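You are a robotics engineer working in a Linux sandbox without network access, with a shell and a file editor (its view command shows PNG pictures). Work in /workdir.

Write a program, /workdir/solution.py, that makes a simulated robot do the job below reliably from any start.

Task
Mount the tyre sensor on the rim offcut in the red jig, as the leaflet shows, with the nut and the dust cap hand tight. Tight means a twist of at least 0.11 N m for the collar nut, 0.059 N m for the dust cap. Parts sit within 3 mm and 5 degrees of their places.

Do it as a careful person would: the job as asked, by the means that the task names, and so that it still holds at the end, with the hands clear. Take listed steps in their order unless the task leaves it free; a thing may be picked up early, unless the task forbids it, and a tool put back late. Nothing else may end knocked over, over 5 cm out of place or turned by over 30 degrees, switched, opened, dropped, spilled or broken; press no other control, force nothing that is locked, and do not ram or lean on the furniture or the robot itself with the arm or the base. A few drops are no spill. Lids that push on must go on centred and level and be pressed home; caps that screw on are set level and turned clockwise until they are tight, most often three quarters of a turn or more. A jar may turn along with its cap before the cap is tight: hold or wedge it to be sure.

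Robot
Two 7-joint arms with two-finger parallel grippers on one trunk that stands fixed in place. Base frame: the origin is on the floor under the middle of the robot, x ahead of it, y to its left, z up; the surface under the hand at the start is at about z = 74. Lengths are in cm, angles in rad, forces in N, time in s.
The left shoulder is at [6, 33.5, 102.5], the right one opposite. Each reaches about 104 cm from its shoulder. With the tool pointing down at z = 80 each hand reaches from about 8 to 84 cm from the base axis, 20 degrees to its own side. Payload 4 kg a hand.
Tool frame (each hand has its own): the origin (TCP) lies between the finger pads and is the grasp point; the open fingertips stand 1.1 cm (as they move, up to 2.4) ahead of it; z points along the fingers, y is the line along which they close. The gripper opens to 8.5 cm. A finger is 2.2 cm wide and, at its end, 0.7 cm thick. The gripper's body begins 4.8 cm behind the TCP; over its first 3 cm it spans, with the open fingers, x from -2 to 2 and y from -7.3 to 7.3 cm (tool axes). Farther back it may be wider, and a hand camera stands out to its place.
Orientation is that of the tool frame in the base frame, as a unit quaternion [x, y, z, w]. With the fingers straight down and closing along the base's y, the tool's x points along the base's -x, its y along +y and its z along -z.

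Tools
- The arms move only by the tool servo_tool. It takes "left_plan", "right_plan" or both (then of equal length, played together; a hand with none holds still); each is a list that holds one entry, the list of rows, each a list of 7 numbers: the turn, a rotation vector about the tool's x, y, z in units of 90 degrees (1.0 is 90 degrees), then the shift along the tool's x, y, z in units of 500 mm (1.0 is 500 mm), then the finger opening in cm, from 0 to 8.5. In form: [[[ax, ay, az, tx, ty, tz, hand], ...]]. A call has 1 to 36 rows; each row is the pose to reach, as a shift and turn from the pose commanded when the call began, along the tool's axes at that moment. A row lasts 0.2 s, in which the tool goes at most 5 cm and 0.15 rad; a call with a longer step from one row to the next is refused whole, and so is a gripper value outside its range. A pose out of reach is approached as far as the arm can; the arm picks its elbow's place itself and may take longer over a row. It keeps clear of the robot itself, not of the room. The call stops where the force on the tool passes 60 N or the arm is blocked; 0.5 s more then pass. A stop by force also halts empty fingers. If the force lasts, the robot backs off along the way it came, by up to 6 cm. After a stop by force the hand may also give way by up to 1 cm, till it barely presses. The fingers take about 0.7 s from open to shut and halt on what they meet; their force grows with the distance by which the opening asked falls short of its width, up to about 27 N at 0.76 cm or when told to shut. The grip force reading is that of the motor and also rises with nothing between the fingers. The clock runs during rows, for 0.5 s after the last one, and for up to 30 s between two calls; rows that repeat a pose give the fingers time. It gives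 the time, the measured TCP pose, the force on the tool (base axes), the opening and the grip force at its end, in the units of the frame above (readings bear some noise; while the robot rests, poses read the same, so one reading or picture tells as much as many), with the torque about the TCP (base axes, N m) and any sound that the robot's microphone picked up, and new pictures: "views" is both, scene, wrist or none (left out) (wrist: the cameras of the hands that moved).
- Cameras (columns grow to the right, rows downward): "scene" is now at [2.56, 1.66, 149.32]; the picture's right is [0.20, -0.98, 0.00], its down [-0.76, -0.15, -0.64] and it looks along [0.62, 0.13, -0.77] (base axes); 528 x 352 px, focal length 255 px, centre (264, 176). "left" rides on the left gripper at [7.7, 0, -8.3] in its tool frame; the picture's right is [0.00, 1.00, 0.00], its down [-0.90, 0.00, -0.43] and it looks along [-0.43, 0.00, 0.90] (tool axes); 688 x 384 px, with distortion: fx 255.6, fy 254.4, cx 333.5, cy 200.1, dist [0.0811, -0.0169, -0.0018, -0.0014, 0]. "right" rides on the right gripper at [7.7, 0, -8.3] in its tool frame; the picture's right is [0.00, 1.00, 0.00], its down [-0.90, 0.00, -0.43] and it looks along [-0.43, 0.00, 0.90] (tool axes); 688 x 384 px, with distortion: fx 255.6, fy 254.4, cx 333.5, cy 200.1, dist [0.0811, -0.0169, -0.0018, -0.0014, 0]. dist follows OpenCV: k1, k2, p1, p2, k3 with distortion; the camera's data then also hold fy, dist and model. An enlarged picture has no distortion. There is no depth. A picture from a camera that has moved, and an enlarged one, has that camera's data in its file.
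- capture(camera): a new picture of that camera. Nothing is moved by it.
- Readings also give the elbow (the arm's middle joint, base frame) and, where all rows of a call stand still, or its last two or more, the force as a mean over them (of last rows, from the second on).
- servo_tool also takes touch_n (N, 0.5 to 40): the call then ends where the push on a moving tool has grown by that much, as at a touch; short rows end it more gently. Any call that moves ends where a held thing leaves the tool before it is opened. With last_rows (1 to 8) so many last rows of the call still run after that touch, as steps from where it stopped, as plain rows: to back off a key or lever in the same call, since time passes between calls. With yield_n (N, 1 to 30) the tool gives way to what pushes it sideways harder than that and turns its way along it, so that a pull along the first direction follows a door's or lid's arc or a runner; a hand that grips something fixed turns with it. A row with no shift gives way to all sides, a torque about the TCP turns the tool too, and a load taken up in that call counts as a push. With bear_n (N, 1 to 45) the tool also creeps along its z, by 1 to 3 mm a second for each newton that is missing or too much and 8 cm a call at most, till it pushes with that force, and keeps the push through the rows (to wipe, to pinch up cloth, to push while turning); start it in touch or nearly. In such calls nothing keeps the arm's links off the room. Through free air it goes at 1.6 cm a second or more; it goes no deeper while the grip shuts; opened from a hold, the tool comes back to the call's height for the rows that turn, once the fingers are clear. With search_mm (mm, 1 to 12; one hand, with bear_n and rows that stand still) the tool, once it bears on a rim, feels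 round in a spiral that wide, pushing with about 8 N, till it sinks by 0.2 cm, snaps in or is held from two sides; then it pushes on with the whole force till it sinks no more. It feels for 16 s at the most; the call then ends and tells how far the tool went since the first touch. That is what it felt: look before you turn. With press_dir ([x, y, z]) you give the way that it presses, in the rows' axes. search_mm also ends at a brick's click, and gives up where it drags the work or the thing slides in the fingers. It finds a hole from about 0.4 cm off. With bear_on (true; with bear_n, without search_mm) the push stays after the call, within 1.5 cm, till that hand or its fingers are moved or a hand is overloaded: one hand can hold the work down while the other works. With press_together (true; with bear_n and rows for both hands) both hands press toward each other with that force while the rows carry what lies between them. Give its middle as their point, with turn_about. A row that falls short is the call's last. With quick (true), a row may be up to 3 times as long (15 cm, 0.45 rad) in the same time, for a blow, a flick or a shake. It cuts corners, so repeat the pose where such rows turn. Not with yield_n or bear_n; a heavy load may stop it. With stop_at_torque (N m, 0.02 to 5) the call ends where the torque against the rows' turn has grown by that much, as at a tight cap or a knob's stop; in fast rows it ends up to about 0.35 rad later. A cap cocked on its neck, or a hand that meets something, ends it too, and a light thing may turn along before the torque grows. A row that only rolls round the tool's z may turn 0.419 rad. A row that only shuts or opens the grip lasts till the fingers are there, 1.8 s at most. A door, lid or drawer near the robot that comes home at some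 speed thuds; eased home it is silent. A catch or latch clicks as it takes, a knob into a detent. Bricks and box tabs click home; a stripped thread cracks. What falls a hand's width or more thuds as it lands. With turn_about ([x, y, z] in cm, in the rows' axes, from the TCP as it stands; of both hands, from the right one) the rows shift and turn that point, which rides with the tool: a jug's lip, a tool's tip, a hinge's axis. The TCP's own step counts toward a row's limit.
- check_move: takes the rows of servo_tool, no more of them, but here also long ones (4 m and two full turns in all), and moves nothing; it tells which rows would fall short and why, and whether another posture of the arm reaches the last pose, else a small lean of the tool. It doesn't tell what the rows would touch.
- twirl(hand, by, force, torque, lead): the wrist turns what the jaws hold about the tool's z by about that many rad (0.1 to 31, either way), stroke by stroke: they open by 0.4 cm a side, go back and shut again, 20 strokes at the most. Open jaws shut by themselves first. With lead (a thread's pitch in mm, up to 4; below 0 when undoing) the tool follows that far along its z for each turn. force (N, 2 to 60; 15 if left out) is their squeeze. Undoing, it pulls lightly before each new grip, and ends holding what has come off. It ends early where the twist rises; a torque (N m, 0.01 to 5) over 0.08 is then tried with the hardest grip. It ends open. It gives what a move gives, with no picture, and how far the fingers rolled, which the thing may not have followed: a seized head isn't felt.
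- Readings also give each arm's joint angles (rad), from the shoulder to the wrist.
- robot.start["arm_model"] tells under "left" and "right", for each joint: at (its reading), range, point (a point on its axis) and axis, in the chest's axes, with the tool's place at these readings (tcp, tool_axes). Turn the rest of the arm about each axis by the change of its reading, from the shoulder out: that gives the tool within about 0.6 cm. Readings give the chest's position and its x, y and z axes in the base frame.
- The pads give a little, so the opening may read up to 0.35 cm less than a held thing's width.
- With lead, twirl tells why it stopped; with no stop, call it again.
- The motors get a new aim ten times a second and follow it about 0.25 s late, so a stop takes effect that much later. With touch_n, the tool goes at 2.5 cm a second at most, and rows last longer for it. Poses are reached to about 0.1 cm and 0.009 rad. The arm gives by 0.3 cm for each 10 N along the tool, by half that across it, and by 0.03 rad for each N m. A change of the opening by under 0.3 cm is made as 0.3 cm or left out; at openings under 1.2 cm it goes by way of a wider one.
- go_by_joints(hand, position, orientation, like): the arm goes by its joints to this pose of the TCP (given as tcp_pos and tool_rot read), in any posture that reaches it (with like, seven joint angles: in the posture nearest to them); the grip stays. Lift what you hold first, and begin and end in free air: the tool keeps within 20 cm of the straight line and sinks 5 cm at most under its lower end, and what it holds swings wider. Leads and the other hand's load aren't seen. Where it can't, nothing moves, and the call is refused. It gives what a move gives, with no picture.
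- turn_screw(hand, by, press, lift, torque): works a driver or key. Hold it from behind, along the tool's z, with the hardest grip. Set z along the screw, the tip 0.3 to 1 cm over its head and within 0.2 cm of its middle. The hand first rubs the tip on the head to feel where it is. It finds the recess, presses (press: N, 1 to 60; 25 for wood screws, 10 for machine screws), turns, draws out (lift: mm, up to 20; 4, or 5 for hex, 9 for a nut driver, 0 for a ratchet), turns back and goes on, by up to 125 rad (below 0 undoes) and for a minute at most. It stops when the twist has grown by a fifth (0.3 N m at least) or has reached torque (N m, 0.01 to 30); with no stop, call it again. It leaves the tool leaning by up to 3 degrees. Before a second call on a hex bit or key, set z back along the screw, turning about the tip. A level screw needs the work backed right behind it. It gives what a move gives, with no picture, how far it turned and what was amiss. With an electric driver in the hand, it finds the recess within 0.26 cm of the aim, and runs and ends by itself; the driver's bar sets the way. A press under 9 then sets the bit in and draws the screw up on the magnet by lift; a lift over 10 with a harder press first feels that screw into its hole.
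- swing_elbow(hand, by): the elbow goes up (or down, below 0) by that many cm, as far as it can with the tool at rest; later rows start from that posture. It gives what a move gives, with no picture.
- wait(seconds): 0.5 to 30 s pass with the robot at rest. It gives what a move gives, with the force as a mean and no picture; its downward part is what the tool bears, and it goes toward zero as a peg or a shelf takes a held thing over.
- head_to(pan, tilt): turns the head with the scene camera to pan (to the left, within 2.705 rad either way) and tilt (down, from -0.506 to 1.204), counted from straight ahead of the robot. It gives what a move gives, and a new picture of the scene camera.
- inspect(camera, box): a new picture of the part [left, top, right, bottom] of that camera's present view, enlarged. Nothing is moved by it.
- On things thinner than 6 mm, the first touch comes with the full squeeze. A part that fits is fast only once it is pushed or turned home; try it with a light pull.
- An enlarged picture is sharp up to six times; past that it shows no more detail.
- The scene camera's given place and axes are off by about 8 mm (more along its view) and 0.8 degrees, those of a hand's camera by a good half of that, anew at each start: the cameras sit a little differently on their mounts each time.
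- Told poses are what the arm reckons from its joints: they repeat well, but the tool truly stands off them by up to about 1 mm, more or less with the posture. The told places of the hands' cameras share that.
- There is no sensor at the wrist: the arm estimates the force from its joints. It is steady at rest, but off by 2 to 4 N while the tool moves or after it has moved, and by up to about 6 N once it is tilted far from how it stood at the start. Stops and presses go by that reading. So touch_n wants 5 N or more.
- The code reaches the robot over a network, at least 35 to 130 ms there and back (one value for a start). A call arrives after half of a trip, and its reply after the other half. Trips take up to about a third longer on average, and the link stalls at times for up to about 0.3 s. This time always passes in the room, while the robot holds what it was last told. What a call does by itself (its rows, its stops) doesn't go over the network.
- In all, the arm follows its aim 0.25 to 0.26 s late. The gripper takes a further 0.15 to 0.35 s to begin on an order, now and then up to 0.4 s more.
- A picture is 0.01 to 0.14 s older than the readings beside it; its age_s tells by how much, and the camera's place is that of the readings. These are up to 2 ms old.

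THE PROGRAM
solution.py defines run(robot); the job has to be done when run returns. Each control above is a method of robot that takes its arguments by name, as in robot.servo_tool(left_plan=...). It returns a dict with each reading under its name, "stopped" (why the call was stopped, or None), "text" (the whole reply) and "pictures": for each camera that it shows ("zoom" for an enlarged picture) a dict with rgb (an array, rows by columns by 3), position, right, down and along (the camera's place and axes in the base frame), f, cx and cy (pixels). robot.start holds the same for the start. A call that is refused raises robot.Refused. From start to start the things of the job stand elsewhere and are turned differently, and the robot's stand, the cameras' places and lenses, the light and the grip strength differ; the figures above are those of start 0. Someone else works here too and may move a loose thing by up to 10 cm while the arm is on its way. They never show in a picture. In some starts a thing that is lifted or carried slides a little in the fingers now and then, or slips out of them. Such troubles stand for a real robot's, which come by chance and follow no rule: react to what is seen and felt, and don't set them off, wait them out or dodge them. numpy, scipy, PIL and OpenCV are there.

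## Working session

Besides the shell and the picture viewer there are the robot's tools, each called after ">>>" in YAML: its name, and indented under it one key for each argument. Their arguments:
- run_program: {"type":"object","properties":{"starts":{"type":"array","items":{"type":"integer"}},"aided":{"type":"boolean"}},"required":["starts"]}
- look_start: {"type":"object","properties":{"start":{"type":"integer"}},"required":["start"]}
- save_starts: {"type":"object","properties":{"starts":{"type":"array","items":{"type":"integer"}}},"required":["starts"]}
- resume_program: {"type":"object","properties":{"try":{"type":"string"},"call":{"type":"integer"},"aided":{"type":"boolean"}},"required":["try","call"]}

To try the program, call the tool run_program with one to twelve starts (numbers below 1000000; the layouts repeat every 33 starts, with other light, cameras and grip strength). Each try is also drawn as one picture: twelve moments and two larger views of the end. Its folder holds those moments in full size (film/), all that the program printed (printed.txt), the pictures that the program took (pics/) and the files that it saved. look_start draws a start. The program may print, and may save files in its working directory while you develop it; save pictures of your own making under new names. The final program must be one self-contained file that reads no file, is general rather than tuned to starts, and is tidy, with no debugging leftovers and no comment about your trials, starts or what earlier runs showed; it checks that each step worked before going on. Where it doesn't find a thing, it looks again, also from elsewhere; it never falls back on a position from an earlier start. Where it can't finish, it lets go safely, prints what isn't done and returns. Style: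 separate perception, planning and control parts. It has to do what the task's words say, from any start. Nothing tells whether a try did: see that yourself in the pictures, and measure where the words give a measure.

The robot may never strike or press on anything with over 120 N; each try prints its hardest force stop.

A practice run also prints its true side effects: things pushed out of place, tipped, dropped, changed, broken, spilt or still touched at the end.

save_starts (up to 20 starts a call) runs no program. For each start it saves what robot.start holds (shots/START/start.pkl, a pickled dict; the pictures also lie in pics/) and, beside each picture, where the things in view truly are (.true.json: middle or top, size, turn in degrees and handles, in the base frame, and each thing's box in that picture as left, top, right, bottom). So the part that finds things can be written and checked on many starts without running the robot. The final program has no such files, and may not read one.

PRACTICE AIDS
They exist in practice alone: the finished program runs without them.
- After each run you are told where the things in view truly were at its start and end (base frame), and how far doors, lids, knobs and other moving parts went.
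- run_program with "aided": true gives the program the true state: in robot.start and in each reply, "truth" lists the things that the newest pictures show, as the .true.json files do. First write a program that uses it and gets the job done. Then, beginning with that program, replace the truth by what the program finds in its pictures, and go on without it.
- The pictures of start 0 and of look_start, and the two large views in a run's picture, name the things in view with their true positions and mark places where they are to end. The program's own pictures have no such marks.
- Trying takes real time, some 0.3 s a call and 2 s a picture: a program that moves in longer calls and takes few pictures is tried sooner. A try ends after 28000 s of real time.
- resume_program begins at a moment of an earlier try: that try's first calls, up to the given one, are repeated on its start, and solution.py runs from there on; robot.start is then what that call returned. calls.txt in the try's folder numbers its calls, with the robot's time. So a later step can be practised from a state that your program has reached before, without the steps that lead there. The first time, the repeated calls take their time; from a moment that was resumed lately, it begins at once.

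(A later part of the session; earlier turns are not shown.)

```bash
cd /workdir && sed -n 1,470p solution.py
```

```text
"""Mounts a tyre sensor on the rim offcut in the red jig.

The leaflet's steps, in order: the sensor goes into the jig's slots, the grommet over its stem with the flange down,
the rim over the stem and the pins with its lip away from FRONT, then the collar nut and the dust cap, both hand tight.

The left arm does the work. Its camera is calibrated on the jig, and each part is measured by laying a model of its
edges on the pictures: where it lies, how it sits in the fingers, and how it sits on the jig afterwards. A part that
has been moved or has fallen is looked for again, stood upright if need be, and fitted anew.
"""

import contextlib
import functools
import itertools
from dataclasses import dataclass

import cv2
import numpy as np
from scipy.optimize import least_squares
from scipy.spatial import ConvexHull
from scipy.spatial.transform import Rotation

# ======================================================================================
# Geometry. Lengths are in cm, angles in rad; a pose is a 4 x 4 matrix.
# ======================================================================================

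X, Y, Z = np.eye(3)


def unit(v):
    v = np.asarray(v, float)
    return v / np.maximum(np.linalg.norm(v, axis=-1, keepdims=True), 1e-12)


def pose(position=(0, 0, 0), axes=np.eye(3)):
    out = np.eye(4)
    out[:3, :3], out[:3, 3] = axes, position
    return out


def shift(x=0.0, y=0.0, z=0.0):
    return pose((x, y, z))


def turn(axis, angle):
    return pose(axes=cv2.Rodrigues(np.asarray(axis, float) * angle)[0])


def nudge(six):
    """The pose given by a shift and a rotation vector."""
    return pose(six[:3], cv2.Rodrigues(np.array(six[3:6], float))[0])


def six_of(p):
    return np.r_[p[:3, 3], Rotation.from_matrix(p[:3, :3]).as_rotvec()]


def inverse(p):
    return pose(-p[:3, :3].T @ p[:3, 3], p[:3, :3].T)


def apply(p, points):
    return np.asarray(points, float) @ p[:3, :3].T + p[:3, 3]


def heading(p):
    return float(np.arctan2(p[1, 0], p[0, 0]))


def lean(p):
    """How far a pose's z axis is off the vertical."""
    return float(np.arccos(np.clip(p[2, 2], -1, 1)))


def wrap(angle, period=2 * np.pi):
    return (angle + period / 2) % period - period / 2


def upright(position, yaw=0.0):
    return shift(*position) @ turn(Z, yaw)


def raised(p, height):
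    return shift(z=height) @ p


def distance(a, b):
    return float(np.linalg.norm(a[:3, 3] - b[:3, 3]))


def swing(start, end):
    """The rotation vector that takes one direction to another by the shortest way."""
    axis = np.cross(start, end)
    return unit(axis) * np.arctan2(np.linalg.norm(axis), np.dot(start, end))


def polygon(radius, z, count):
    angles = np.arange(count) * 2 * np.pi / count
    return np.stack([radius * np.cos(angles), radius * np.sin(angles), np.full(count, float(z))], axis=1)


class Shape:
    """Sample points on the edges of a body, with the convex solids that can hide them."""

    SKIN = 0.02

    def __init__(self, spacing):
        self.spacing = spacing
        self.points, self.tangents, self.radii = np.zeros((0, 3)), np.zeros((0, 3)), np.zeros(0)
        self.faces = np.zeros((0, 2, 3))
        self.solids, self.corners = [], np.zeros((0, 3))

    def _add(self, points, tangents, radius=0.0, faces=0.0):
        for r in ([radius, -radius] if radius else [0.0]):
            self.points = np.vstack([self.points, points])
            self.tangents = np.vstack([self.tangents, np.broadcast_to(tangents, points.shape)])
            self.radii = np.r_[self.radii, np.full(len(points), r)]
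            self.faces = np.vstack([self.faces, np.broadcast_to(faces, (len(points), 2, 3))])

    def line(self, a, b, radius=0.0, faces=0.0):
        """A sharp edge, the outline of a rod, or the rounded edge between faces with these two normals."""
        a, b = np.array(a, float), np.array(b, float)
        count = max(1, int(np.linalg.norm(b - a) / self.spacing + 0.537))
        self._add(a + np.outer((np.arange(count) + 0.5) / count, b - a), unit(b - a), radius, faces)

    def loop(self, points):
        for a, b in zip(points, np.roll(points, -1, axis=0)):
            self.line(a, b)

    def circle(self, radius, z, x=0.0, y=0.0):
        count = max(12, int(2 * np.pi * radius / self.spacing + 0.537))
        ring = polygon(1.0, 0.0, count)
        self._add(radius * ring + (x, y, z), np.cross(Z, ring))

    def solid(self, corners, bevel=0.0):
        corners = np.array(corners, float)
        planes = ConvexHull(corners).equations
        planes = planes[np.unique(planes.round(5), axis=0, return_index=True)[1]]
        self.solids.append(planes + (0, 0, 0, self.SKIN + 0.3 * bevel))
        self.corners = np.vstack([self.corners, corners])

    def prism(self, face, sweep, edges=True):
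        face = np.array(face, float)
        self.solid(np.vstack([face, face + sweep]))
        if edges:
            self.loop(face)
            self.loop(face + sweep)
            for corner in face:
                self.line(corner, corner + sweep)

    def box(self, xs, ys, zs, bevel=0.0, edges=True):
        self.solid(list(itertools.product(xs, ys, zs)), bevel)
        core = [(min(s) + bevel, max(s) - bevel) for s in (xs, ys, zs)]
        for a, b in itertools.combinations(itertools.product(*core), 2):
            across = np.equal(a, b)
            if edges and across.sum() == 2:
                self.line(a, b, bevel, np.diag(np.sign(a - np.mean(core, axis=1)))[across])

    def drum(self, radius, low, high, x=0.0, y=0.0, top_radius=None):
        """An upright cylinder, or with a top radius a cone, without its end circles."""
        self.solid(np.vstack([polygon(radius, low, 16), polygon(top_radius or radius, high, 16)]) + (x, y, 0))
        if top_radius is None:
            self.line((x, y, low), (x, y, high), radius)

    def join(self, other, place):
        """Take in another body that stands at this pose in this one's frame."""
        axes = place[:3, :3].T
        self.points = np.vstack([self.points, apply(place, other.points)])
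        self.tangents = np.vstack([self.tangents, other.tangents @ axes])
        self.radii = np.r_[self.radii, other.radii]
        self.faces = np.vstack([self.faces, other.faces @ axes])
        self.solids += [planes @ inverse(place) for planes in other.solids]
        self.corners = np.vstack([self.corners, apply(place, other.corners)])

    def contour(self, eye, chosen=slice(None)):
        """The edge points as they lie for an eye at this place in the body's frame."""
        points = self.points[chosen]
        return points + self.radii[chosen, None] * unit(np.cross(self.tangents[chosen], points - eye))

    def on_surface(self, eye):
        """Which of the contour points lie on the part of a rounded edge that really exists."""
        outward = self.contour(eye) - self.points
        return np.all(np.einsum("nk,nfk->nf", outward, self.faces) >= 0, axis=1)

    def hides(self, eye, points):
        """Which points the body hides from the eye, both given in its own frame."""
        hidden = np.zeros(len(points), bool)
        for planes in self.solids:
            start = planes[:, :3] @ eye + planes[:, 3]
            rate = (points - eye) @ planes[:, :3].T
            cut = -start / np.where(np.abs(rate) < 1e-9, 1e-9, rate)
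            enter = np.where(rate <= -1e-9, cut, 0.0).max(axis=1)
            leave = np.where(rate > -1e-9, cut, 1.0).min(axis=1)
            hidden |= np.maximum(enter, 0.0) < np.minimum(leave, 1.0)
        return hidden

    def gap(self, points):
        """How far, at least, the nearest of these points is outside the body."""
        return min((points @ planes[:, :3].T + planes[:, 3]).max(axis=1).min() for planes in self.solids)

# ======================================================================================
# Models. A part's frame has its origin in the middle of its underside, with z up.
# ======================================================================================

JIG_DECK, JIG_POSTS, PIN_SPAN = 1.8, 5.25, 5.1
SENSOR_COLLAR, STEM_TIP = 3.2, 7.2
LABEL = np.array([(-4.0, -3.7, JIG_DECK), (4.0, -3.7, JIG_DECK), (4.0, -2.3, JIG_DECK), (-4.0, -2.3, JIG_DECK)])


def jig_shape():
    shape = Shape(0.3)
    shape.box((-6.5, 6.5), (-4.0, 4.0), (0.0, JIG_DECK), 0.25)
    shape.loop(LABEL)
    wall = ((0.0, JIG_DECK), (0.0, 2.99), (0.15, 3.19), (0.5, 3.19), (0.5, JIG_DECK))
    for end in (-1, 1):
        shape.box((end * 4.3, end * 5.9), (-1.79, 1.79), (JIG_DECK, JIG_POSTS), 0.06)
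        shape.drum(0.3, JIG_POSTS, 6.19, end * PIN_SPAN)
        shape.circle(0.3, JIG_POSTS, end * PIN_SPAN)
        shape.circle(0.2, 6.39, end * PIN_SPAN)
        shape.prism([(end * (3.4 + out), -1.25, z) for out, z in wall], (0, 2.5, 0))
        for side in (-1, 1):
            shape.prism([(end * 2.65, side * (0.75 + out), z) for out, z in wall], (end * 0.75, 0, 0))
    return shape


def sensor_shape():
    shape = Shape(0.15)
    profile = []
    for quarter, (x, z) in enumerate(((2.62, 2.26), (-2.62, 2.26), (-2.62, 0.69), (2.62, 0.69))):
        arc = [np.array((np.cos(a), 0, np.sin(a))) for a in (quarter + np.linspace(0, 1, 5)) * np.pi / 2]
        profile += [(x, -0.69, z) + 0.69 * outward for outward in arc]
        shape.line((x, -0.69, z), (x, 0.69, z), 0.69, (arc[0], arc[-1]))
    shape.prism(profile, (0, 1.38, 0), edges=False)
    shape.loop(profile)
    shape.loop(profile + 1.38 * Y[None])
    for radius, low, high in ((0.75, 2.95, SENSOR_COLLAR), (0.458, SENSOR_COLLAR, 5.87), (0.376, 6.0, 7.1)):
        shape.drum(radius, low, high)
        shape.circle(radius, low)
    shape.drum(0.376, 7.1, STEM_TIP, top_radius=0.3)
    for radius, z in ((0.75, SENSOR_COLLAR), (0.376, 7.1), (0.3, STEM_TIP)):
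        shape.circle(radius, z)
    return shape


def grommet_shape():
    shape = Shape(0.1)
    for radius, low, high in ((0.95, 0.0, 0.25), (0.66, 0.25, 0.71)):
        shape.drum(radius, low, high)
        shape.circle(radius, low)
        shape.circle(radius, high)
    shape.circle(0.48, 0.0)
    shape.circle(0.48, 0.71)
    return shape


def rim_shape():
    shape = Shape(0.3)
    plate = ((-2.37, 0.0), (-2.37, 0.4), (2.35, 0.4), (2.5, 0.0))
    bend = ((2.35, 0.4), (2.8, 0.8), (3.2, 0.65), (2.5, 0.0))
    lip = ((2.8, 0.8), (2.8, 1.95), (3.0, 2.1), (3.2, 1.95), (3.2, 0.65))
    for face in (plate, bend, lip):
        shape.prism([(-6.19, y, z) for y, z in face], (12.38, 0, 0), edges=False)
    profile = plate[:3] + lip + plate[3:]
    for y, z in profile:
        shape.line((-6.19, y, z), (6.19, y, z))
    for end in (-1, 1):
        shape.loop([(end * 6.19, y, z) for y, z in profile])
    for x, radius in ((-PIN_SPAN, 0.39), (0.0, 0.72), (PIN_SPAN, 0.39)):
        shape.circle(radius, 0.0, x)
        shape.circle(radius, 0.4, x)
    return shape


def nut_shape():
    shape = Shape(0.1)
    shape.drum(0.945, 0.0, 0.17)
    shape.prism(polygon(0.814, 0.22, 6), (0, 0, 1.65))
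    for radius, z in ((0.945, 0.0), (0.945, 0.17), (0.49, 0.0), (0.49, 1.87)):
        shape.circle(radius, z)
    return shape


def cap_shape():
    shape = Shape(0.08)
    shape.drum(0.646, 0.0, 1.4)
    shape.drum(0.646, 1.4, 1.56, top_radius=0.5)
    for radius, z in ((0.646, 0.0), (0.646, 1.4), (0.5, 1.56), (0.4, 0.0)):
        shape.circle(radius, z)
    return shape


def tip_lead(opening):
    """How far the fingertips stand ahead of the TCP at this opening."""
    return float(np.sqrt(5.75**2 - (opening / 2 - 0.55) ** 2) - 3.3)


@functools.lru_cache(maxsize=64)
def hand_shape(opening):
    """The hand in the tool frame. Only the pads have edges; the rest hides things and takes up room."""
    shape = Shape(0.15)
    tip = tip_lead(opening)
    pad = ((-1.1, 3.75), (-1.1, 1.4), (-0.75, 0.0), (0.75, 0.0), (1.1, 1.4), (1.1, 3.75))
    back = ((0.7, 0.6), (1.25, 0.7), (1.75, 3.8), (0.7, 3.8))
    links = ((0.05, 3.7), (1.75, 3.4), (3.2, 4.6), (max(3.2, 5.6 - opening / 2), 9.0), (0.6 - opening / 2, 9.0))
    for side in (-1, 1):
        shape.prism([(x, side * opening / 2, tip - up) for x, up in pad], (0, side * 0.75, 0))
        for half, face in ((0.9, back), (2.0, links)):
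            shape.prism([(-half, side * (opening / 2 + out), tip - up) for out, up in face], (2 * half, 0, 0), False)
    shape.box((-2.0, 2.0), (-3.0, 3.0), (-8.0, -4.8), edges=False)
    shape.box((-3.9, 3.9), (-4.3, 4.3), (-14.0, -7.8), edges=False)
    shape.box((-6.8, -3.9), (-2.2, 2.2), (-15.0, -8.0), edges=False)
    shape.box((-4.7, 8.0), (-4.7, 4.7), (-31.0, -14.0), edges=False)
    return shape


def camera_shape():
    shape = Shape(1.0)
    shape.box((6.0, 10.6), (-1.8, 1.8), (-12.0, -7.4), edges=False)
    return shape


CAMERA_BODY = camera_shape()


@dataclass(frozen=True)
class Grip:
    """A way to hold a thing, in its own frame."""

    point: tuple  # what goes between the pads
    width: float
    depth: float  # how far the fingertips reach past that point
    spin: float = 0.0  # the pads close along y, turned by this about z
    roll: float = 0.0  # the fingers come from above, turned by this about x
    pitch: float = 0.0  # the lean of the fingers that suits best
    play: float = 1.4  # how much wider the fingers are opened to get round it
    shut: float = 0.0  # the opening that is asked for to hold it
    give: float = 0.0  # how far it may be squashed
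    unease: float = 0.0  # how much worse it is than the best way
    on_edges: bool = False  # it is held by long edges, so the depth is that of a leaning fingertip's leading corner

    @property
    def opening(self):
        return self.width + self.play


@dataclass(frozen=True, eq=False)
class Part:
    name: str
    shape: Shape
    colour: str
    middle: tuple  # the middle of what has that colour
    cover: float  # the least share of that colour around the middle
    turns: int  # how often it looks the same in a full turn about its z; 0 if it is round
    grips: tuple = ()  # the best one first
    seat: float = 0.0  # the height of its underside in the jig's frame once it is set in place
    entry: float = JIG_DECK + STEM_TIP  # that height where it first meets what is there
    fallen: tuple = ()  # the tilts in which it can lie after a fall
    topples: tuple = ()  # the tilts from which it tips back upright by itself

    def radius(self):
        return float(np.linalg.norm(self.shape.corners - self.middle, axis=1).max())

    @property
    def small(self):
        return self.radius < 2

    @property
    def flat_tilts(self):
        """The turns from upright in which it can rest on a level top."""
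        return [np.eye(4), *self.fallen]

    @property
    def all_tilts(self):
        """Turns from upright that are spread over all the ways in which it may lean on something."""
        if self.small:
            return [turn(X, roll) for roll in np.linspace(0, np.pi, 10)]
        return [turn(apply(turn(Z, spin), X), angle) for angle in np.arange(0.3, 3.0, 0.3)
                for spin in np.linspace(0, 2 * np.pi / self.turns, int(18 * np.sin(angle) / self.turns) + 1, False)]

    def apart(self, place, other):
        """How far its middle at one pose is from its middle at another."""
        return float(np.linalg.norm(apply(place, self.middle) - apply(other, self.middle)))

    def resting(self, tilt):
        """Its pose with this tilt, on the plane z = 0 with its middle over the origin."""
        x, y, _ = apply(tilt, self.middle)
        return shift(-x, -y, -apply(tilt, self.shape.corners)[:, 2].min()) @ tilt

    def yaws(self, tilt, fineness):
        """The headings to try when looking for it."""
        turns = self.turns if abs(tilt[2, 2]) > 0.99 else 1
        step = min(0.26, 2 * self.shape.spacing / fineness / self.radius)
        return np.arange(0, 2 * np.pi / turns, step) if turns else [0.0]

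    def tidied(self, place, grounds):
        """A measured pose without a lean, or a gap to one of these heights, that is only noise."""
        if np.sin(lean(place)) < 0.1:
            axes = turn(Z, heading(place)) @ turn(X, np.pi * (place[2, 2] < 0))
            place = shift(*apply(place, self.middle)) @ axes @ inverse(shift(*self.middle))
        elif not self.small:
            return place
        gap = min(apply(place, self.shape.corners)[:, 2].min() - grounds, key=abs)
        return raised(place, -gap) if abs(gap) < 0.2 + 0.03 * self.radius else place


def rim_grips():
    """Across its long edges, square or askew and as deep as there is room for, or else by the faces of its plate."""
    for roll, z, width, depths in ((0.0, 0.3, 5.57, {0.95: 0.0, 0.55: 1.0, 0.32: 2.0, 0.15: 5.0}),
                                   (0.3, 0.98, 5.9, {1.0: 3.0, 0.5: 4.0, 0.2: 6.0}),
                                   (-0.3, 0.53, 5.25, {1.7: 4.0, 1.2: 6.0})):
        for x, (depth, unease) in itertools.product((0.0, -3.5, 3.5), depths.items()):
            play = 1.9 if roll or depth > 0.5 else 1.1
            yield Grip((x, 0.41, z), width, depth, roll=roll, play=play, unease=unease + 0.5 * abs(x), on_edges=True)
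    for x in (0.0, -2.7, 2.7, -5.3, 5.3):
        yield Grip((x, -1.9, 0.2), 0.4, 0.6, roll=np.pi / 2, play=1.8, unease=3.0 + 0.3 * abs(x))


ON_SIDE, UPSIDE_DOWN = turn(X, np.pi / 2), turn(X, np.pi)

JIG = Part("jig", jig_shape(), "red", (0, 0, 3.2), 0.35, 1)
SENSOR = Part("sensor", sensor_shape(), "black", (0, 0, 1.5), 0.22, 2,
              (Grip((0, 0, 2.0), 1.38, 0.7), Grip((0, 0, 1.5), 6.62, 0.0, spin=np.pi / 2, unease=1.5)),
              seat=JIG_DECK, entry=3.19, fallen=(ON_SIDE, turn(Y, 2.13)), topples=(turn(Y, 0.3), turn(Y, 0.6)))
GROMMET = Part("grommet", grommet_shape(), "orange", (0, 0, 0.355), 0.25, 0,
               (Grip((0, 0, 0.12), 1.9, 0.35, pitch=0.3, shut=1.2), Grip((0, 0, 0.5), 1.32, 0.35, shut=1.2, unease=1.5),
                Grip((0, 0, -0.28), 1.9, 0.55, pitch=-2.2, shut=1.2, give=0.5)),
               seat=JIG_DECK + SENSOR_COLLAR, fallen=(UPSIDE_DOWN,),
               topples=tuple(turn(X, angle) for angle in (0.8, 1.1, 1.25)))
RIM = Part("rim", rim_shape(), "grey", (0, 0.415, 1.05), 0.6, 1, tuple(rim_grips()),
           seat=JIG_POSTS + 0.08, fallen=(turn(X, 2.83),),
           topples=tuple(turn(axis, angle) for angle in (0.3, 0.6, 0.9, 1.2) for axis in (-X, Y, -Y)))
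NUT = Part("collar nut", nut_shape(), "grey", (0, 0, 0.935), 0.25, 6,
           (Grip((0, 0, 1.25), 1.41, 0.5, pitch=0.2), Grip((0, 0, 0.85), 1.41, 0.05, unease=1.0),
            Grip((0, 0, 1.15), 1.41, 0.0, unease=2.5), Grip((0, 0, 0.1), 1.89, 0.4, unease=3.0)),
           seat=6.38, fallen=(turn(X, 1.71), UPSIDE_DOWN))
CAP = Part("dust cap", cap_shape(), "green", (0, 0, 0.78), 0.35, 0,
           (Grip((0, 0, 0.9), 1.29, 0.45, pitch=0.1), Grip((0, 0, 0.75), 1.29, -0.05, unease=1.5)),
           seat=8.23, fallen=(ON_SIDE, UPSIDE_DOWN))
ORDER = (SENSOR, GROMMET, RIM, NUT, CAP)

POST_GRIPS = [Grip((end * PIN_SPAN, 0, 4.5), width, 0.6, spin)
              for end in (-1, 1) for width, spin in ((3.58, 0.0), (1.6, np.pi / 2))]
RIM_GRIPS = [Grip((x, 0.41, JIG_POSTS + 0.3), 5.57, 0.55) for x in (-2.5, 0.0, 2.5)]


def assembly(seated):
    """The jig and the parts that sit on it, given with their poses in its frame, as one thing."""
    shape = jig_shape()
    for part, inner in seated.items():
        shape.join(part.shape, inner)
    colour, middle = (RIM.colour, (0, 0.4, JIG_POSTS + 0.4)) if RIM in seated else (JIG.colour, JIG.middle)
    return Part(JIG.name, shape, colour, middle, 0.2, 1)


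@dataclass(frozen=True)
class Thread:
    lead: float  # in mm
    home: float  # the height of the part's underside in the jig's frame once it is screwed down
    torque: float  # in N m, with a good margin over what counts as tight
    snug: float  # how much further the shut fingers may roll after that


THREADS = {NUT: Thread(1.0, 5.75, 0.16, 1.2), CAP: Thread(0.8, 8.05, 0.10, 0.6)}

# ======================================================================================
# Perception: the parts' edges are matched with the pictures of the left hand's camera.
# ======================================================================================

GLIMPSED, SEEN, CLEARLY_SEEN = 0.3, 0.42, 0.7  # scores: worth a closer look, enough to go by, and beyond doubt
```

```bash
cd /workdir && sed -n 470,940p solution.py
```

```text
def tool_pose(reply, side):
    return pose(reply[side + "_tcp_pos"], Rotation.from_quat(reply[side + "_tool_rot"]).as_matrix())


def camera_pose(picture):
    axes = np.stack([picture["right"], picture["down"], picture["along"]], axis=1)
    return pose(picture["position"], Rotation.from_matrix(axes).as_matrix())


class Lens:
    """Turns points in the camera's frame into pixels, and pixels into rays."""

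    def __init__(self, picture):
        self.focal = np.array([picture["f"], picture.get("fy", picture["f"])], float)
        self.centre = np.array([picture["cx"], picture["cy"]], float) - 0.5
        self.dist = np.array(picture.get("dist", np.zeros(5)), float)
        self.size = np.array(picture["rgb"].shape[1::-1])

    def _bend(self, flat):
        x, y = flat.T
        k1, k2, p1, p2, k3 = self.dist
        r2 = np.minimum(x * x + y * y, 3.0)
        gain = r2 * (k1 + r2 * (k2 + r2 * k3))
        return np.stack([x * gain + 2 * p1 * x * y + p2 * (r2 + 2 * x * x),
                         y * gain + 2 * p2 * x * y + p1 * (r2 + 2 * y * y)], axis=1)

    def pixels(self, local):
        flat = local[:, :2] / np.maximum(local[:, 2:], 1e-3)
        return (flat + self._bend(flat) if self.dist.any() else flat) * self.focal + self.centre

    def rays(self, pixels):
        bent = flat = (np.asarray(pixels, float) - self.centre) / self.focal
        for _ in range(5):
            flat = bent - self._bend(flat)
        return np.c_[flat, np.ones(len(flat))]


class View(Lens):
    """One picture, with the tool's pose and opening when it was taken."""

    def __init__(self, picture, eye, opening):
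        super().__init__(picture)
        self.eye, self.opening = eye, round(float(opening), 2)
        self.tool = camera_pose(picture) @ inverse(eye.told_mount)
        self.rgb = np.ascontiguousarray(picture["rgb"][..., :3]).astype(np.float32)
        self.tone = cv2.GaussianBlur(np.log(self.rgb + 25.0), (0, 0), 1.0)
        red, green, blue = cv2.split(cv2.GaussianBlur(np.log(self.rgb + 8.0), (0, 0), 1.0))
        self.chroma = np.dstack([red - blue, green - (red + blue) / 2])
        self._fields = {}

    @property
    def camera(self):
        return self.tool @ self.eye.mount

    @property
    def hand(self):
        return hand_shape(self.opening), self.tool

    def project(self, points):
        return self.pixels(apply(inverse(self.camera), np.atleast_2d(points)))

    def ground(self, pixels, height):
        """Where the rays through these pixels meet a level plane."""
        camera = self.camera
        rays = self.rays(pixels) @ camera[:3, :3].T
        return camera[:3, 3] + rays * (height - camera[2, 3]) / np.minimum(rays[:, 2:], -0.05)

    def scale(self, point):
        """Pixels to the cm at this point."""
        return self.focal[0] / max(apply(inverse(self.camera), point)[2], 5.0)

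    def coloured(self, colour):
        """The pixels of one colour, told by how they differ from the board's blue."""
        warm, green = cv2.split(self.chroma - self.eye.board_chroma)
        plain, light = np.abs(green) < 0.15, self.tone[..., 1]
        blue, grey = plain & (warm < 0.22), plain & (warm > 0.22) & (warm < 0.87)
        return {
            "blue": blue,
            "grey": grey,
            "black": grey & (light < np.median(light[blue] if blue.any() else light) - 0.15),
            "wood": plain & (warm > 0.87) & (warm < 1.45),
            "red": (warm > 1.0) & (green < -0.23),
            "orange": (warm > 1.3) & (green > -0.23),
            "green": (warm < 0.95) & (green > 0.2),
        }[colour]

    def field(self, shrink):
        """The edges of the picture made smaller, as complex numbers: their firmness and twice their direction."""
        if shrink not in self._fields:
            small = cv2.resize(self.rgb, None, fx=1 / shrink, fy=1 / shrink, interpolation=cv2.INTER_AREA)
            tone = cv2.GaussianBlur(np.log(small + 25.0), (0, 0), 0.7)
            slope = (cv2.Sobel(tone, -1, 1, 0) + 1j * cv2.Sobel(tone, -1, 0, 1)) / 8
            field = (slope**2).sum(axis=2) / ((np.abs(slope) ** 2).sum(axis=2) + 0.04**2)
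            self._fields[shrink] = field.astype(np.complex64)
        return self._fields[shrink]

    def edges_across(self, pixels, normals, reach):
        """The clearest edges along each normal: how far off they lie, and how clear they are."""
        steps = np.arange(-reach - 2, reach + 3)
        along = normals[:, ::-1] * (1, -1)
        profile = 0
        for side in (-2.0, 0.0, 2.0):
            at = ((pixels + side * along)[:, None] + steps[:, None] * normals[:, None]).astype(np.float32)
            profile += cv2.remap(self.tone, at[..., 0], at[..., 1], cv2.INTER_LINEAR, None, cv2.BORDER_REPLICATE) / 3
        slope = np.linalg.norm(profile[:, 2:] - profile[:, :-2], axis=2) / 2
        a, b, c = slope[:, :-2], slope[:, 1:-1], slope[:, 2:]
        peak = (b >= a) & (b > c)
        where = steps[2:-2] + np.where(peak, 0.5 * (a - c) / np.minimum(a - 2 * b + c, -1e-9), 0)
        strength = peak * b**2 / (b**2 + 0.04**2) * (1 + np.minimum(b / 0.3, 1)) / 2
        best = np.argsort(-strength, axis=1)[:, :6]
        return np.take_along_axis(where, best, 1), np.take_along_axis(strength, best, 1)


@dataclass
class Sight:
    """A body as one view should show it. Others are (shape, pose) pairs that may hide it."""

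    view: View
    shape: Shape
    place: np.ndarray
    others: tuple = ()

    def outline(self, chosen):
        local = inverse(self.view.camera) @ self.place
        return self.view.pixels(apply(local, self.shape.contour(inverse(local)[:3, 3], chosen)))

    def visible(self):
        """The edge points in plain view: their numbers, their pixels and the normals there."""
        view, shape, camera = self.view, self.shape, self.view.camera
        local = inverse(camera) @ self.place
        eye = inverse(local)[:3, 3]
        points = shape.contour(eye)
        seen = apply(local, points)
        pixels = view.pixels(seen)
        run = view.pixels(apply(local, points + 0.01 * shape.tangents)) - pixels
        good = shape.on_surface(eye) & (seen[:, 2] > 1) & np.all((pixels > 4) & (pixels < view.size - 5), axis=1)
        good &= np.linalg.norm(run, axis=1) * seen[:, 2] > 0.002 * view.focal[0]
        for body, place in ((shape, self.place), *self.others):
            back = inverse(place) @ camera
            good[good] = ~body.hides(back[:3, 3], apply(back, seen[good]))
        chosen = np.flatnonzero(good)
        return chosen, pixels[chosen], unit(run[chosen, ::-1] * (1, -1))

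    def shrink(self, fineness=1.0):
        """By how much to make the picture smaller so that a pixel is about a step between edge points."""
        pixels = 0.7 * self.shape.spacing * self.view.scale(self.place[:3, 3]) / fineness
        return max(round(2 * pixels) / 2, 1.0)

    def _agreement(self, pixels, normals, moves, shrink):
        field = self.view.field(shrink)
        spots = np.rint((pixels + 0.5) / shrink - 0.5).astype(int) + np.rint(moves / shrink).astype(int)[:, None]
        found = field[np.clip(spots[..., 1], 0, field.shape[0] - 1), np.clip(spots[..., 0], 0, field.shape[1] - 1)]
        return (found @ ((normals[:, 0] - 1j * normals[:, 1]) ** 2).astype(np.complex64)).real

    def scores(self, moves, shrink):
        """How well the picture's edges run along the outline, from 0 to 1, when that is moved by these pixels."""
        _, pixels, normals = self.visible()
        fewest = min(0.2 * len(self.shape.points), 250)
        return self._agreement(pixels, normals, moves, shrink) / max(len(pixels), fewest)

    def evidence(self, moves, shrink):
        """Like the scores, but more for a longer outline; edges that fall together count once."""
        _, pixels, normals = self.visible()
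        apart = np.unique(pixels // (2 * shrink) @ (1, 1000), return_index=True)[1]
        return self._agreement(pixels[apart], normals[apart], moves, shrink) / np.sqrt(len(apart) + 1)

    def score(self, fineness=2.5):
        return float(self.scores(np.zeros((1, 2)), self.shrink(fineness))[0])


def fit(sights_for, spread, reaches):
    """The small numbers, each expected within its spread of zero, that lay these sights' outlines on the edges."""
    spread = np.array(spread, float)
    x, free = np.zeros(len(spread)), np.flatnonzero(spread)
    prior = 1 / spread[free] ** 2
    for reach in reaches:
        sights = sights_for(x)
        picks = [sight.visible() for sight in sights]
        found = [s.view.edges_across(p[1], p[2], reach) for s, p in zip(sights, picks) if len(p[0])]
        if not found:
            break
        where, strength = (np.vstack(column) for column in zip(*found))
        slopes = np.stack([
            np.concatenate([np.sum((s.outline(p[0]) - p[1]) * p[2], axis=1) for s, p in zip(sights_for(x + dx), picks)])
            for dx in 1e-5 * np.eye(len(x))[free]], axis=1) / 1e-5
        step = np.zeros(len(free))
        for sigma in np.geomspace(reach / 2, max(reach / 6, 0.6), 12):
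            likeness = strength * np.exp(-0.5 * ((where - (slopes @ step)[:, None]) / sigma) ** 2)
            share = 0.25 * likeness / (likeness.sum(axis=1, keepdims=True) + 0.1)
            firmness = slopes.T @ (slopes * share.sum(axis=1, keepdims=True)) + np.diag(prior)
            step = np.linalg.solve(firmness, slopes.T @ (share * where).sum(axis=1) - prior * x[free])
        x[free] += step
    return x


def refine(views, part, guess, spread, others=(), axes=np.eye(3), reaches=(8, 4, 3)):
    """The part's pose fitted to the views, as (score, pose). The spread is along and about the given axes."""
    middle = pose(apply(guess, part.middle), axes)

    def sights_for(x):
        place = middle @ nudge(x) @ inverse(middle) @ guess
        return [Sight(view, part.shape, place, (view.hand, *others)) for view in views]

    sights = sights_for(fit(sights_for, spread, reaches))
    return float(np.mean([sight.score() for sight in sights])), sights[0].place


def best_first(found):
    return sorted(found, key=lambda item: -item[0])


def refine_widely(views, part, guess, spread, others=()):
    """The fit that starts at the guess, unless one that starts a spread away from it is clearly better."""

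    def exactness(item):
        sights = [Sight(view, part.shape, item[1], (view.hand, *others)) for view in views]
        return np.mean([sight.score(part.shape.spacing / 0.043) for sight in sights])

    steps = np.diag(spread)[np.multiply(spread, [1] * 3 + [part.radius / 2] * 3) > 0.05]
    plain = refine(views, part, guess, spread, others)
    best = max((refine(views, part, guess @ nudge(step), spread, others) for step in (*steps, *-steps)), key=exactness)
    return best if exactness(best) > exactness(plain) + 0.02 else plain


def likely_pixels(view, part, height, allowed, fineness):
    """Pixels amid enough of the part's colour, and their places on a level plane, as far as those are allowed."""
    centre = view.ground([view.size / 2], height)[0]
    shrink = Sight(view, part.shape, shift(*centre)).shrink(fineness)
    mask = cv2.resize(view.coloured(part.colour).astype(np.float32), None, fx=1 / shrink, fy=1 / shrink,
                      interpolation=cv2.INTER_AREA)
    girth = np.sort(np.ptp(part.shape.corners, axis=0))[:2].mean()
    hand, tool = view.hand

    def places(chosen):
        pixels = (np.argwhere(chosen)[:, ::-1] + 0.5) * shrink - 0.5
        return pixels, view.ground(pixels, height)

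    mask[mask > 0] *= ~hand.hides(view.eye.mount[:3, 3], apply(inverse(tool), places(mask > 0)[1]))
    pixels, points = places(cv2.GaussianBlur(mask, (0, 0), 0.3 * girth * view.scale(centre) / shrink) > part.cover)
    keep = allowed(points)
    return pixels[keep], points[keep], shrink


def likenesses(view, part, floor, allowed, tilts, fineness=1.0):
    """Rough poses in which one view may show the part resting at about this height, as (evidence, pose), best first."""
    pixels, points, shrink = likely_pixels(view, part, floor + part.middle[2], allowed, fineness)
    if not len(points):
        return []
    offsets = (points - (points.min(axis=0) + points.max(axis=0)) / 2)[:, :2]
    cells = np.unique(np.rint(offsets / 5), axis=0, return_inverse=True)[1].ravel()
    found = []
    for cell, tilt in itertools.product(np.unique(cells), tilts):
        spots, centre, rest = pixels[cells == cell], points[cells == cell].mean(axis=0), part.resting(tilt)
        lift = apply(rest, part.middle)[2]
        anchor = spots[np.argmin(np.linalg.norm(points[cells == cell] - centre, axis=1))]
        best = (0.0,)
        for yaw in part.yaws(tilt, fineness):
            place = shift(*view.ground([anchor], floor + lift)[0]) @ upright((0, 0, -lift), yaw) @ rest
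            scores = Sight(view, part.shape, place).evidence(spots - anchor, shrink)
            best = max(best, (scores.max(), yaw, scores.argmax()))
        if best[0] > 0:
            middle = view.ground([spots[best[2]]], floor + lift)[0]
            found.append((best[0], shift(*middle) @ upright((0, 0, -lift), best[1]) @ rest))
    return best_first(found)


def sharpened(views, part, place, spread, others):
    """A fit that starts from a rough pose."""
    reach = int(np.clip(3 * Sight(views[0], part.shape, place).shrink(), 4, 16))
    return refine(views, part, place, spread, others, reaches=(reach, reach // 2 + 1, 3))


def sightings(view, part, floor, allowed, tilts=(np.eye(4),), others=()):
    """The best of the likenesses, fitted to the view."""
    return best_first(sharpened([view], part, place, (0.3, 0.3, 0.3, 0.02, 0.02, 0.1), others)
                      for _, place in likenesses(view, part, floor, allowed, tilts)[:4])


def near(point, radius):
    return lambda points: np.linalg.norm((points - point)[:, :2], axis=1) < radius


def ranged(view, other, part, place):
    """The pose moved along one view's line of sight to where the other view shows it best."""
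    middle, sight = apply(place, part.middle), Sight(other, part.shape, place)
    slides = np.outer(np.arange(-3.0, 3.0, part.shape.spacing), unit(middle - view.camera[:3, 3]))
    scores = sight.scores(other.project(middle + slides) - other.project(middle), sight.shrink())
    return shift(*slides[scores.argmax()]) @ place


def sinking(part, place, floor, others):
    """How deep the part would stick in the floor or in one of the other bodies."""
    points = apply(place, part.shape.contour(np.zeros(3)))
    return max([floor - points[:, 2].min()] + [-shape.gap(apply(inverse(at), points)) for shape, at in others])


def stereo_poses(views, part, guesses, floor, others):
    """Rough poses from the first of two views, fitted to both, as (merit, score, pose).

    The merit grows with the length of edge that a pose explains, so a part is not taken to lie upside down
    merely because less of it would then show. A pose that sinks into another body loses by that.
    """
    found = []
    for _, place in guesses:
        score, place = sharpened(views, part, ranged(*views, part, place), (0.3, 0.3, 0.3, 0.15, 0.15, 0.15), others)
        score, place = refine(views, part, place, (0.2, 0.2, 0.2, 0.05, 0.05, 0.05), others)
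        edges = sum(len(Sight(view, part.shape, place, (view.hand, *others)).visible()[0]) for view in views)
        score -= float(np.clip(0.5 * sinking(part, place, floor, others) - 0.12, 0.0, 0.3))
        found.append(((score - SEEN) * edges, score, place))
    return found


def resting_pose(views, part, floors, allowed, others):
    """The part in two views from different sides, as (score, pose). It may lie at any of these heights, or lean."""
    found = [(0.0, 0.0, np.eye(4))]
    for floor, tilt, pair in itertools.product(floors, part.flat_tilts, (views, views[::-1])):
        found += stereo_poses(pair, part, likenesses(pair[0], part, floor, allowed, [tilt])[:2], floors[0], others)
    _, score, place = best_first(found)[0]
    if score < CLEARLY_SEEN or lean(place) > 0.1:
        fineness = 1.0 if part.small else part.shape.spacing / 0.42
        for floor, pair in itertools.product(floors, (views, views[::-1])):
            guesses = likenesses(pair[0], part, floor, allowed, part.all_tilts, fineness)
            found += stereo_poses(pair, part, guesses[:6], floors[0], others)
        _, score, place = best_first(found)[0]
    return score, place


def held_pose(view, part, grip, expected):
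    """The part's pose in the tool frame, as (score, pose). It may have slid or swung between the pads.

    One view tells little about a slide along the line of sight or a swing, so those have to earn their place.
    """
    pivot = apply(expected, grip.point)
    ray = unit((pivot - view.eye.mount[:3, 3]) * (1, 0, 1))
    axes = np.stack([np.cross(Y, ray), Y, ray], axis=1)

    def merit(item):
        score, held = item
        depth = (apply(held, grip.point) - pivot) @ ray
        return score - 0.25 * (abs(depth) + abs(six_of(held @ inverse(expected))[4]))

    def fitted(held, spread):
        score, place = refine([view], part, view.tool @ held, spread, (), view.tool[:3, :3] @ axes, (10, 5, 3))
        return score, inverse(view.tool) @ place

    shrink = Sight(view, part.shape, view.tool @ expected).shrink()
    slides = np.outer(np.arange(-1.5, 1.5, 0.5 * part.shape.spacing), axes[:, 0])
    moves = view.project(apply(view.tool, pivot + slides)) - view.project(apply(view.tool, pivot))
    rough = []
    for depth, angle in itertools.product((-0.6, -0.3, 0.0, 0.3, 0.6), np.arange(-8, 9) * min(0.08, 0.3 / part.radius)):
        held = shift(*(pivot + depth * ray)) @ turn(Y, angle) @ shift(*-pivot) @ expected
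        scores = Sight(view, part.shape, view.tool @ held, (view.hand,)).scores(moves, shrink)
        rough.append((scores.max(), shift(*slides[scores.argmax()]) @ held))
    unmoved = (shift(y=aside) @ expected for aside in np.linspace(-0.15, 0.15, 7))
    found = best_first(fitted(held, (0.01, 0.03, 0.004, 0.002, 0.001, 0.01)) for held in unmoved)[:1]
    found += [fitted(held, (0.1, 0.05, 0.1, 0.01, 0.02, 0.04)) for _, held in sorted(rough, key=merit)[-4:]]
    best = max(found, key=merit)
    return best if merit(best) > merit(found[0]) + 0.04 else found[0]


def sagged_pose(view, part, grip, expected):
    """Like held_pose, for a part that has slid down to the fingertips and may hang askew."""
    pivot, found = shift(*apply(expected, grip.point)), []
    for sag, roll, angle in itertools.product(np.arange(1, 5) * 0.4, (-0.1, 0.0, 0.1), np.arange(-2, 3) * 0.15):
        held = pivot @ turn(X, roll) @ turn(Y, angle) @ shift(z=sag) @ inverse(pivot) @ expected
        found.append(refine([view], part, view.tool @ held, (0.2, 0.1, 0.2, 0.05, 0.05, 0.05), (), view.tool[:3, :3],
                            (10, 5, 3)))
    score, place = best_first(found)[0]
    return score, inverse(view.tool) @ place


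def turned_like(place, other):
    """The pose or its half turn, whichever faces more nearly like the other."""
    return place if place[:3, 0] @ other[:3, 0] > 0 else place @ turn(Z, np.pi)


def facing_front(views, places):
    """The jig's pose in each view, turned so that its FRONT label lies where the views show white on the red."""
    spots = np.linspace(0.2, 0.8, 15)[:, None] * (LABEL[1] - LABEL[0]) + LABEL[0] + (0, 0.15, 0)

    def whiteness(poses):
        pixels = [np.clip(v.project(apply(p, spots)).astype(int), 0, v.size - 1) for v, p in zip(views, poses)]
        return np.mean([view.chroma[p[:, 1], p[:, 0], 1] for view, p in zip(views, pixels)])

    return max(([turned_like(place, places[0] @ turn(Z, angle)) for place in places] for angle in (0, np.pi)),
               key=whiteness)


def blue_ground(view, level):
    """Points on the outline of the board, as far as the view shows it."""
    mask = cv2.morphologyEx(view.coloured("blue").astype(np.uint8), cv2.MORPH_OPEN, np.ones((5, 5)))
    outlines = cv2.findContours(mask, cv2.RETR_EXTERNAL, cv2.CHAIN_APPROX_NONE)[0]
    return view.ground(max(outlines, key=cv2.contourArea)[::5, 0], level)


def pegs_and_holders(view, level):
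    """Points over whatever is wooden in the view."""
    mask = cv2.morphologyEx(view.coloured("wood").astype(np.uint8), cv2.MORPH_OPEN, np.ones((3, 3)))
    points = view.ground(np.argwhere(mask)[:, ::-1], level + 0.6)
    return np.unique(np.round(points / 0.3), axis=0) * 0.3


class Eye:
    """The left hand's camera: takes views, and knows how it truly sits on the hand."""

    def __init__(self, robot, arm):
        self.robot, self.arm = robot, arm
        picture = robot.start["pictures"][arm.side]
        self.lens = Lens(picture)
        self.mount = self.told_mount = inverse(arm.pose) @ camera_pose(picture)
        self.board_chroma = np.zeros(2, np.float32)

    def whole(self):
        return View(self.robot.capture(camera=self.arm.side)["pictures"][self.arm.side], self, self.arm.width)

    def zoom(self, box):
        reply = self.robot.inspect(camera=self.arm.side, box=[int(round(edge)) for edge in box])
        return View(reply["pictures"]["zoom"], self, self.arm.width)

    def look(self, points, margin):
        """An enlarged view that takes in these points with a margin in cm."""
        local = apply(inverse(self.arm.pose @ self.mount), np.atleast_2d(points))
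        pixels, size = self.lens.pixels(local), self.lens.size
        extent = np.ptp(pixels, axis=0) + 2 * margin * self.lens.focal / local[:, 2].mean()
        half = size / 2 * np.clip((extent / size).max(), 1 / 6, 0.95)
        middle = np.clip((pixels.min(axis=0) + pixels.max(axis=0)) / 2, half, size - half)
        return self.zoom([*(middle - half), *(middle + half)])

    def balance(self, view):
        """Take the board's blue in this light as the measure for all colours; tells whether the board shows."""
        blue = view.chroma[view.chroma[..., 0] < -0.2]
        if len(blue) > 5000:
            self.board_chroma = np.median(blue, axis=0)
        return len(blue) > 5000

    def calibrate(self, views, places):
        """Fit the camera's mount to views of the jig from all round. Gives (score, jig's pose)."""
        corners = JIG.shape.corners[:24]
        seen = [apply(inverse(view.camera) @ place, corners) for view, place in zip(views, places)]
        first = upright(places[0][:3, 3], heading(places[0]))
        spread = np.array([0.5] * 3 + [0.01] * 3 + [1.0] * 3 + [0.05])

        def model(x):
            return self.told_mount @ nudge(x[:6]), first @ upright(x[6:9], x[9])

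        def misses(x):
            mount, jig = model(x)
            gaps = [view.pixels(apply(inverse(view.tool @ mount) @ jig, corners)) - view.pixels(points)
                    for view, points in zip(views, seen)]
            return np.r_[np.ravel(gaps) / 8, x / spread]

        rough = least_squares(misses, np.zeros(10), loss="soft_l1").x

        def sights_for(x):
            mount, jig = model(rough + x[:10])
            sights = []
            for view, slack in zip(views, x[10:].reshape(-1, 3)):
                back = view.camera @ inverse(view.tool @ mount)
                hand = (view.hand[0], back @ view.tool)
                sights.append(Sight(view, JIG.shape, back @ shift(*slack) @ jig, (hand,)))
            return sights

        x = fit(sights_for, np.r_[spread, np.full(3 * len(views), 0.03)], (8, 4, 3))
        score = float(np.mean([sight.score() for sight in sights_for(x)]))
        self.mount, jig = model(rough + x[:10])
        return score, jig

# ======================================================================================
# Planning: where the arm reaches, how to take a part and how to set it down.
```

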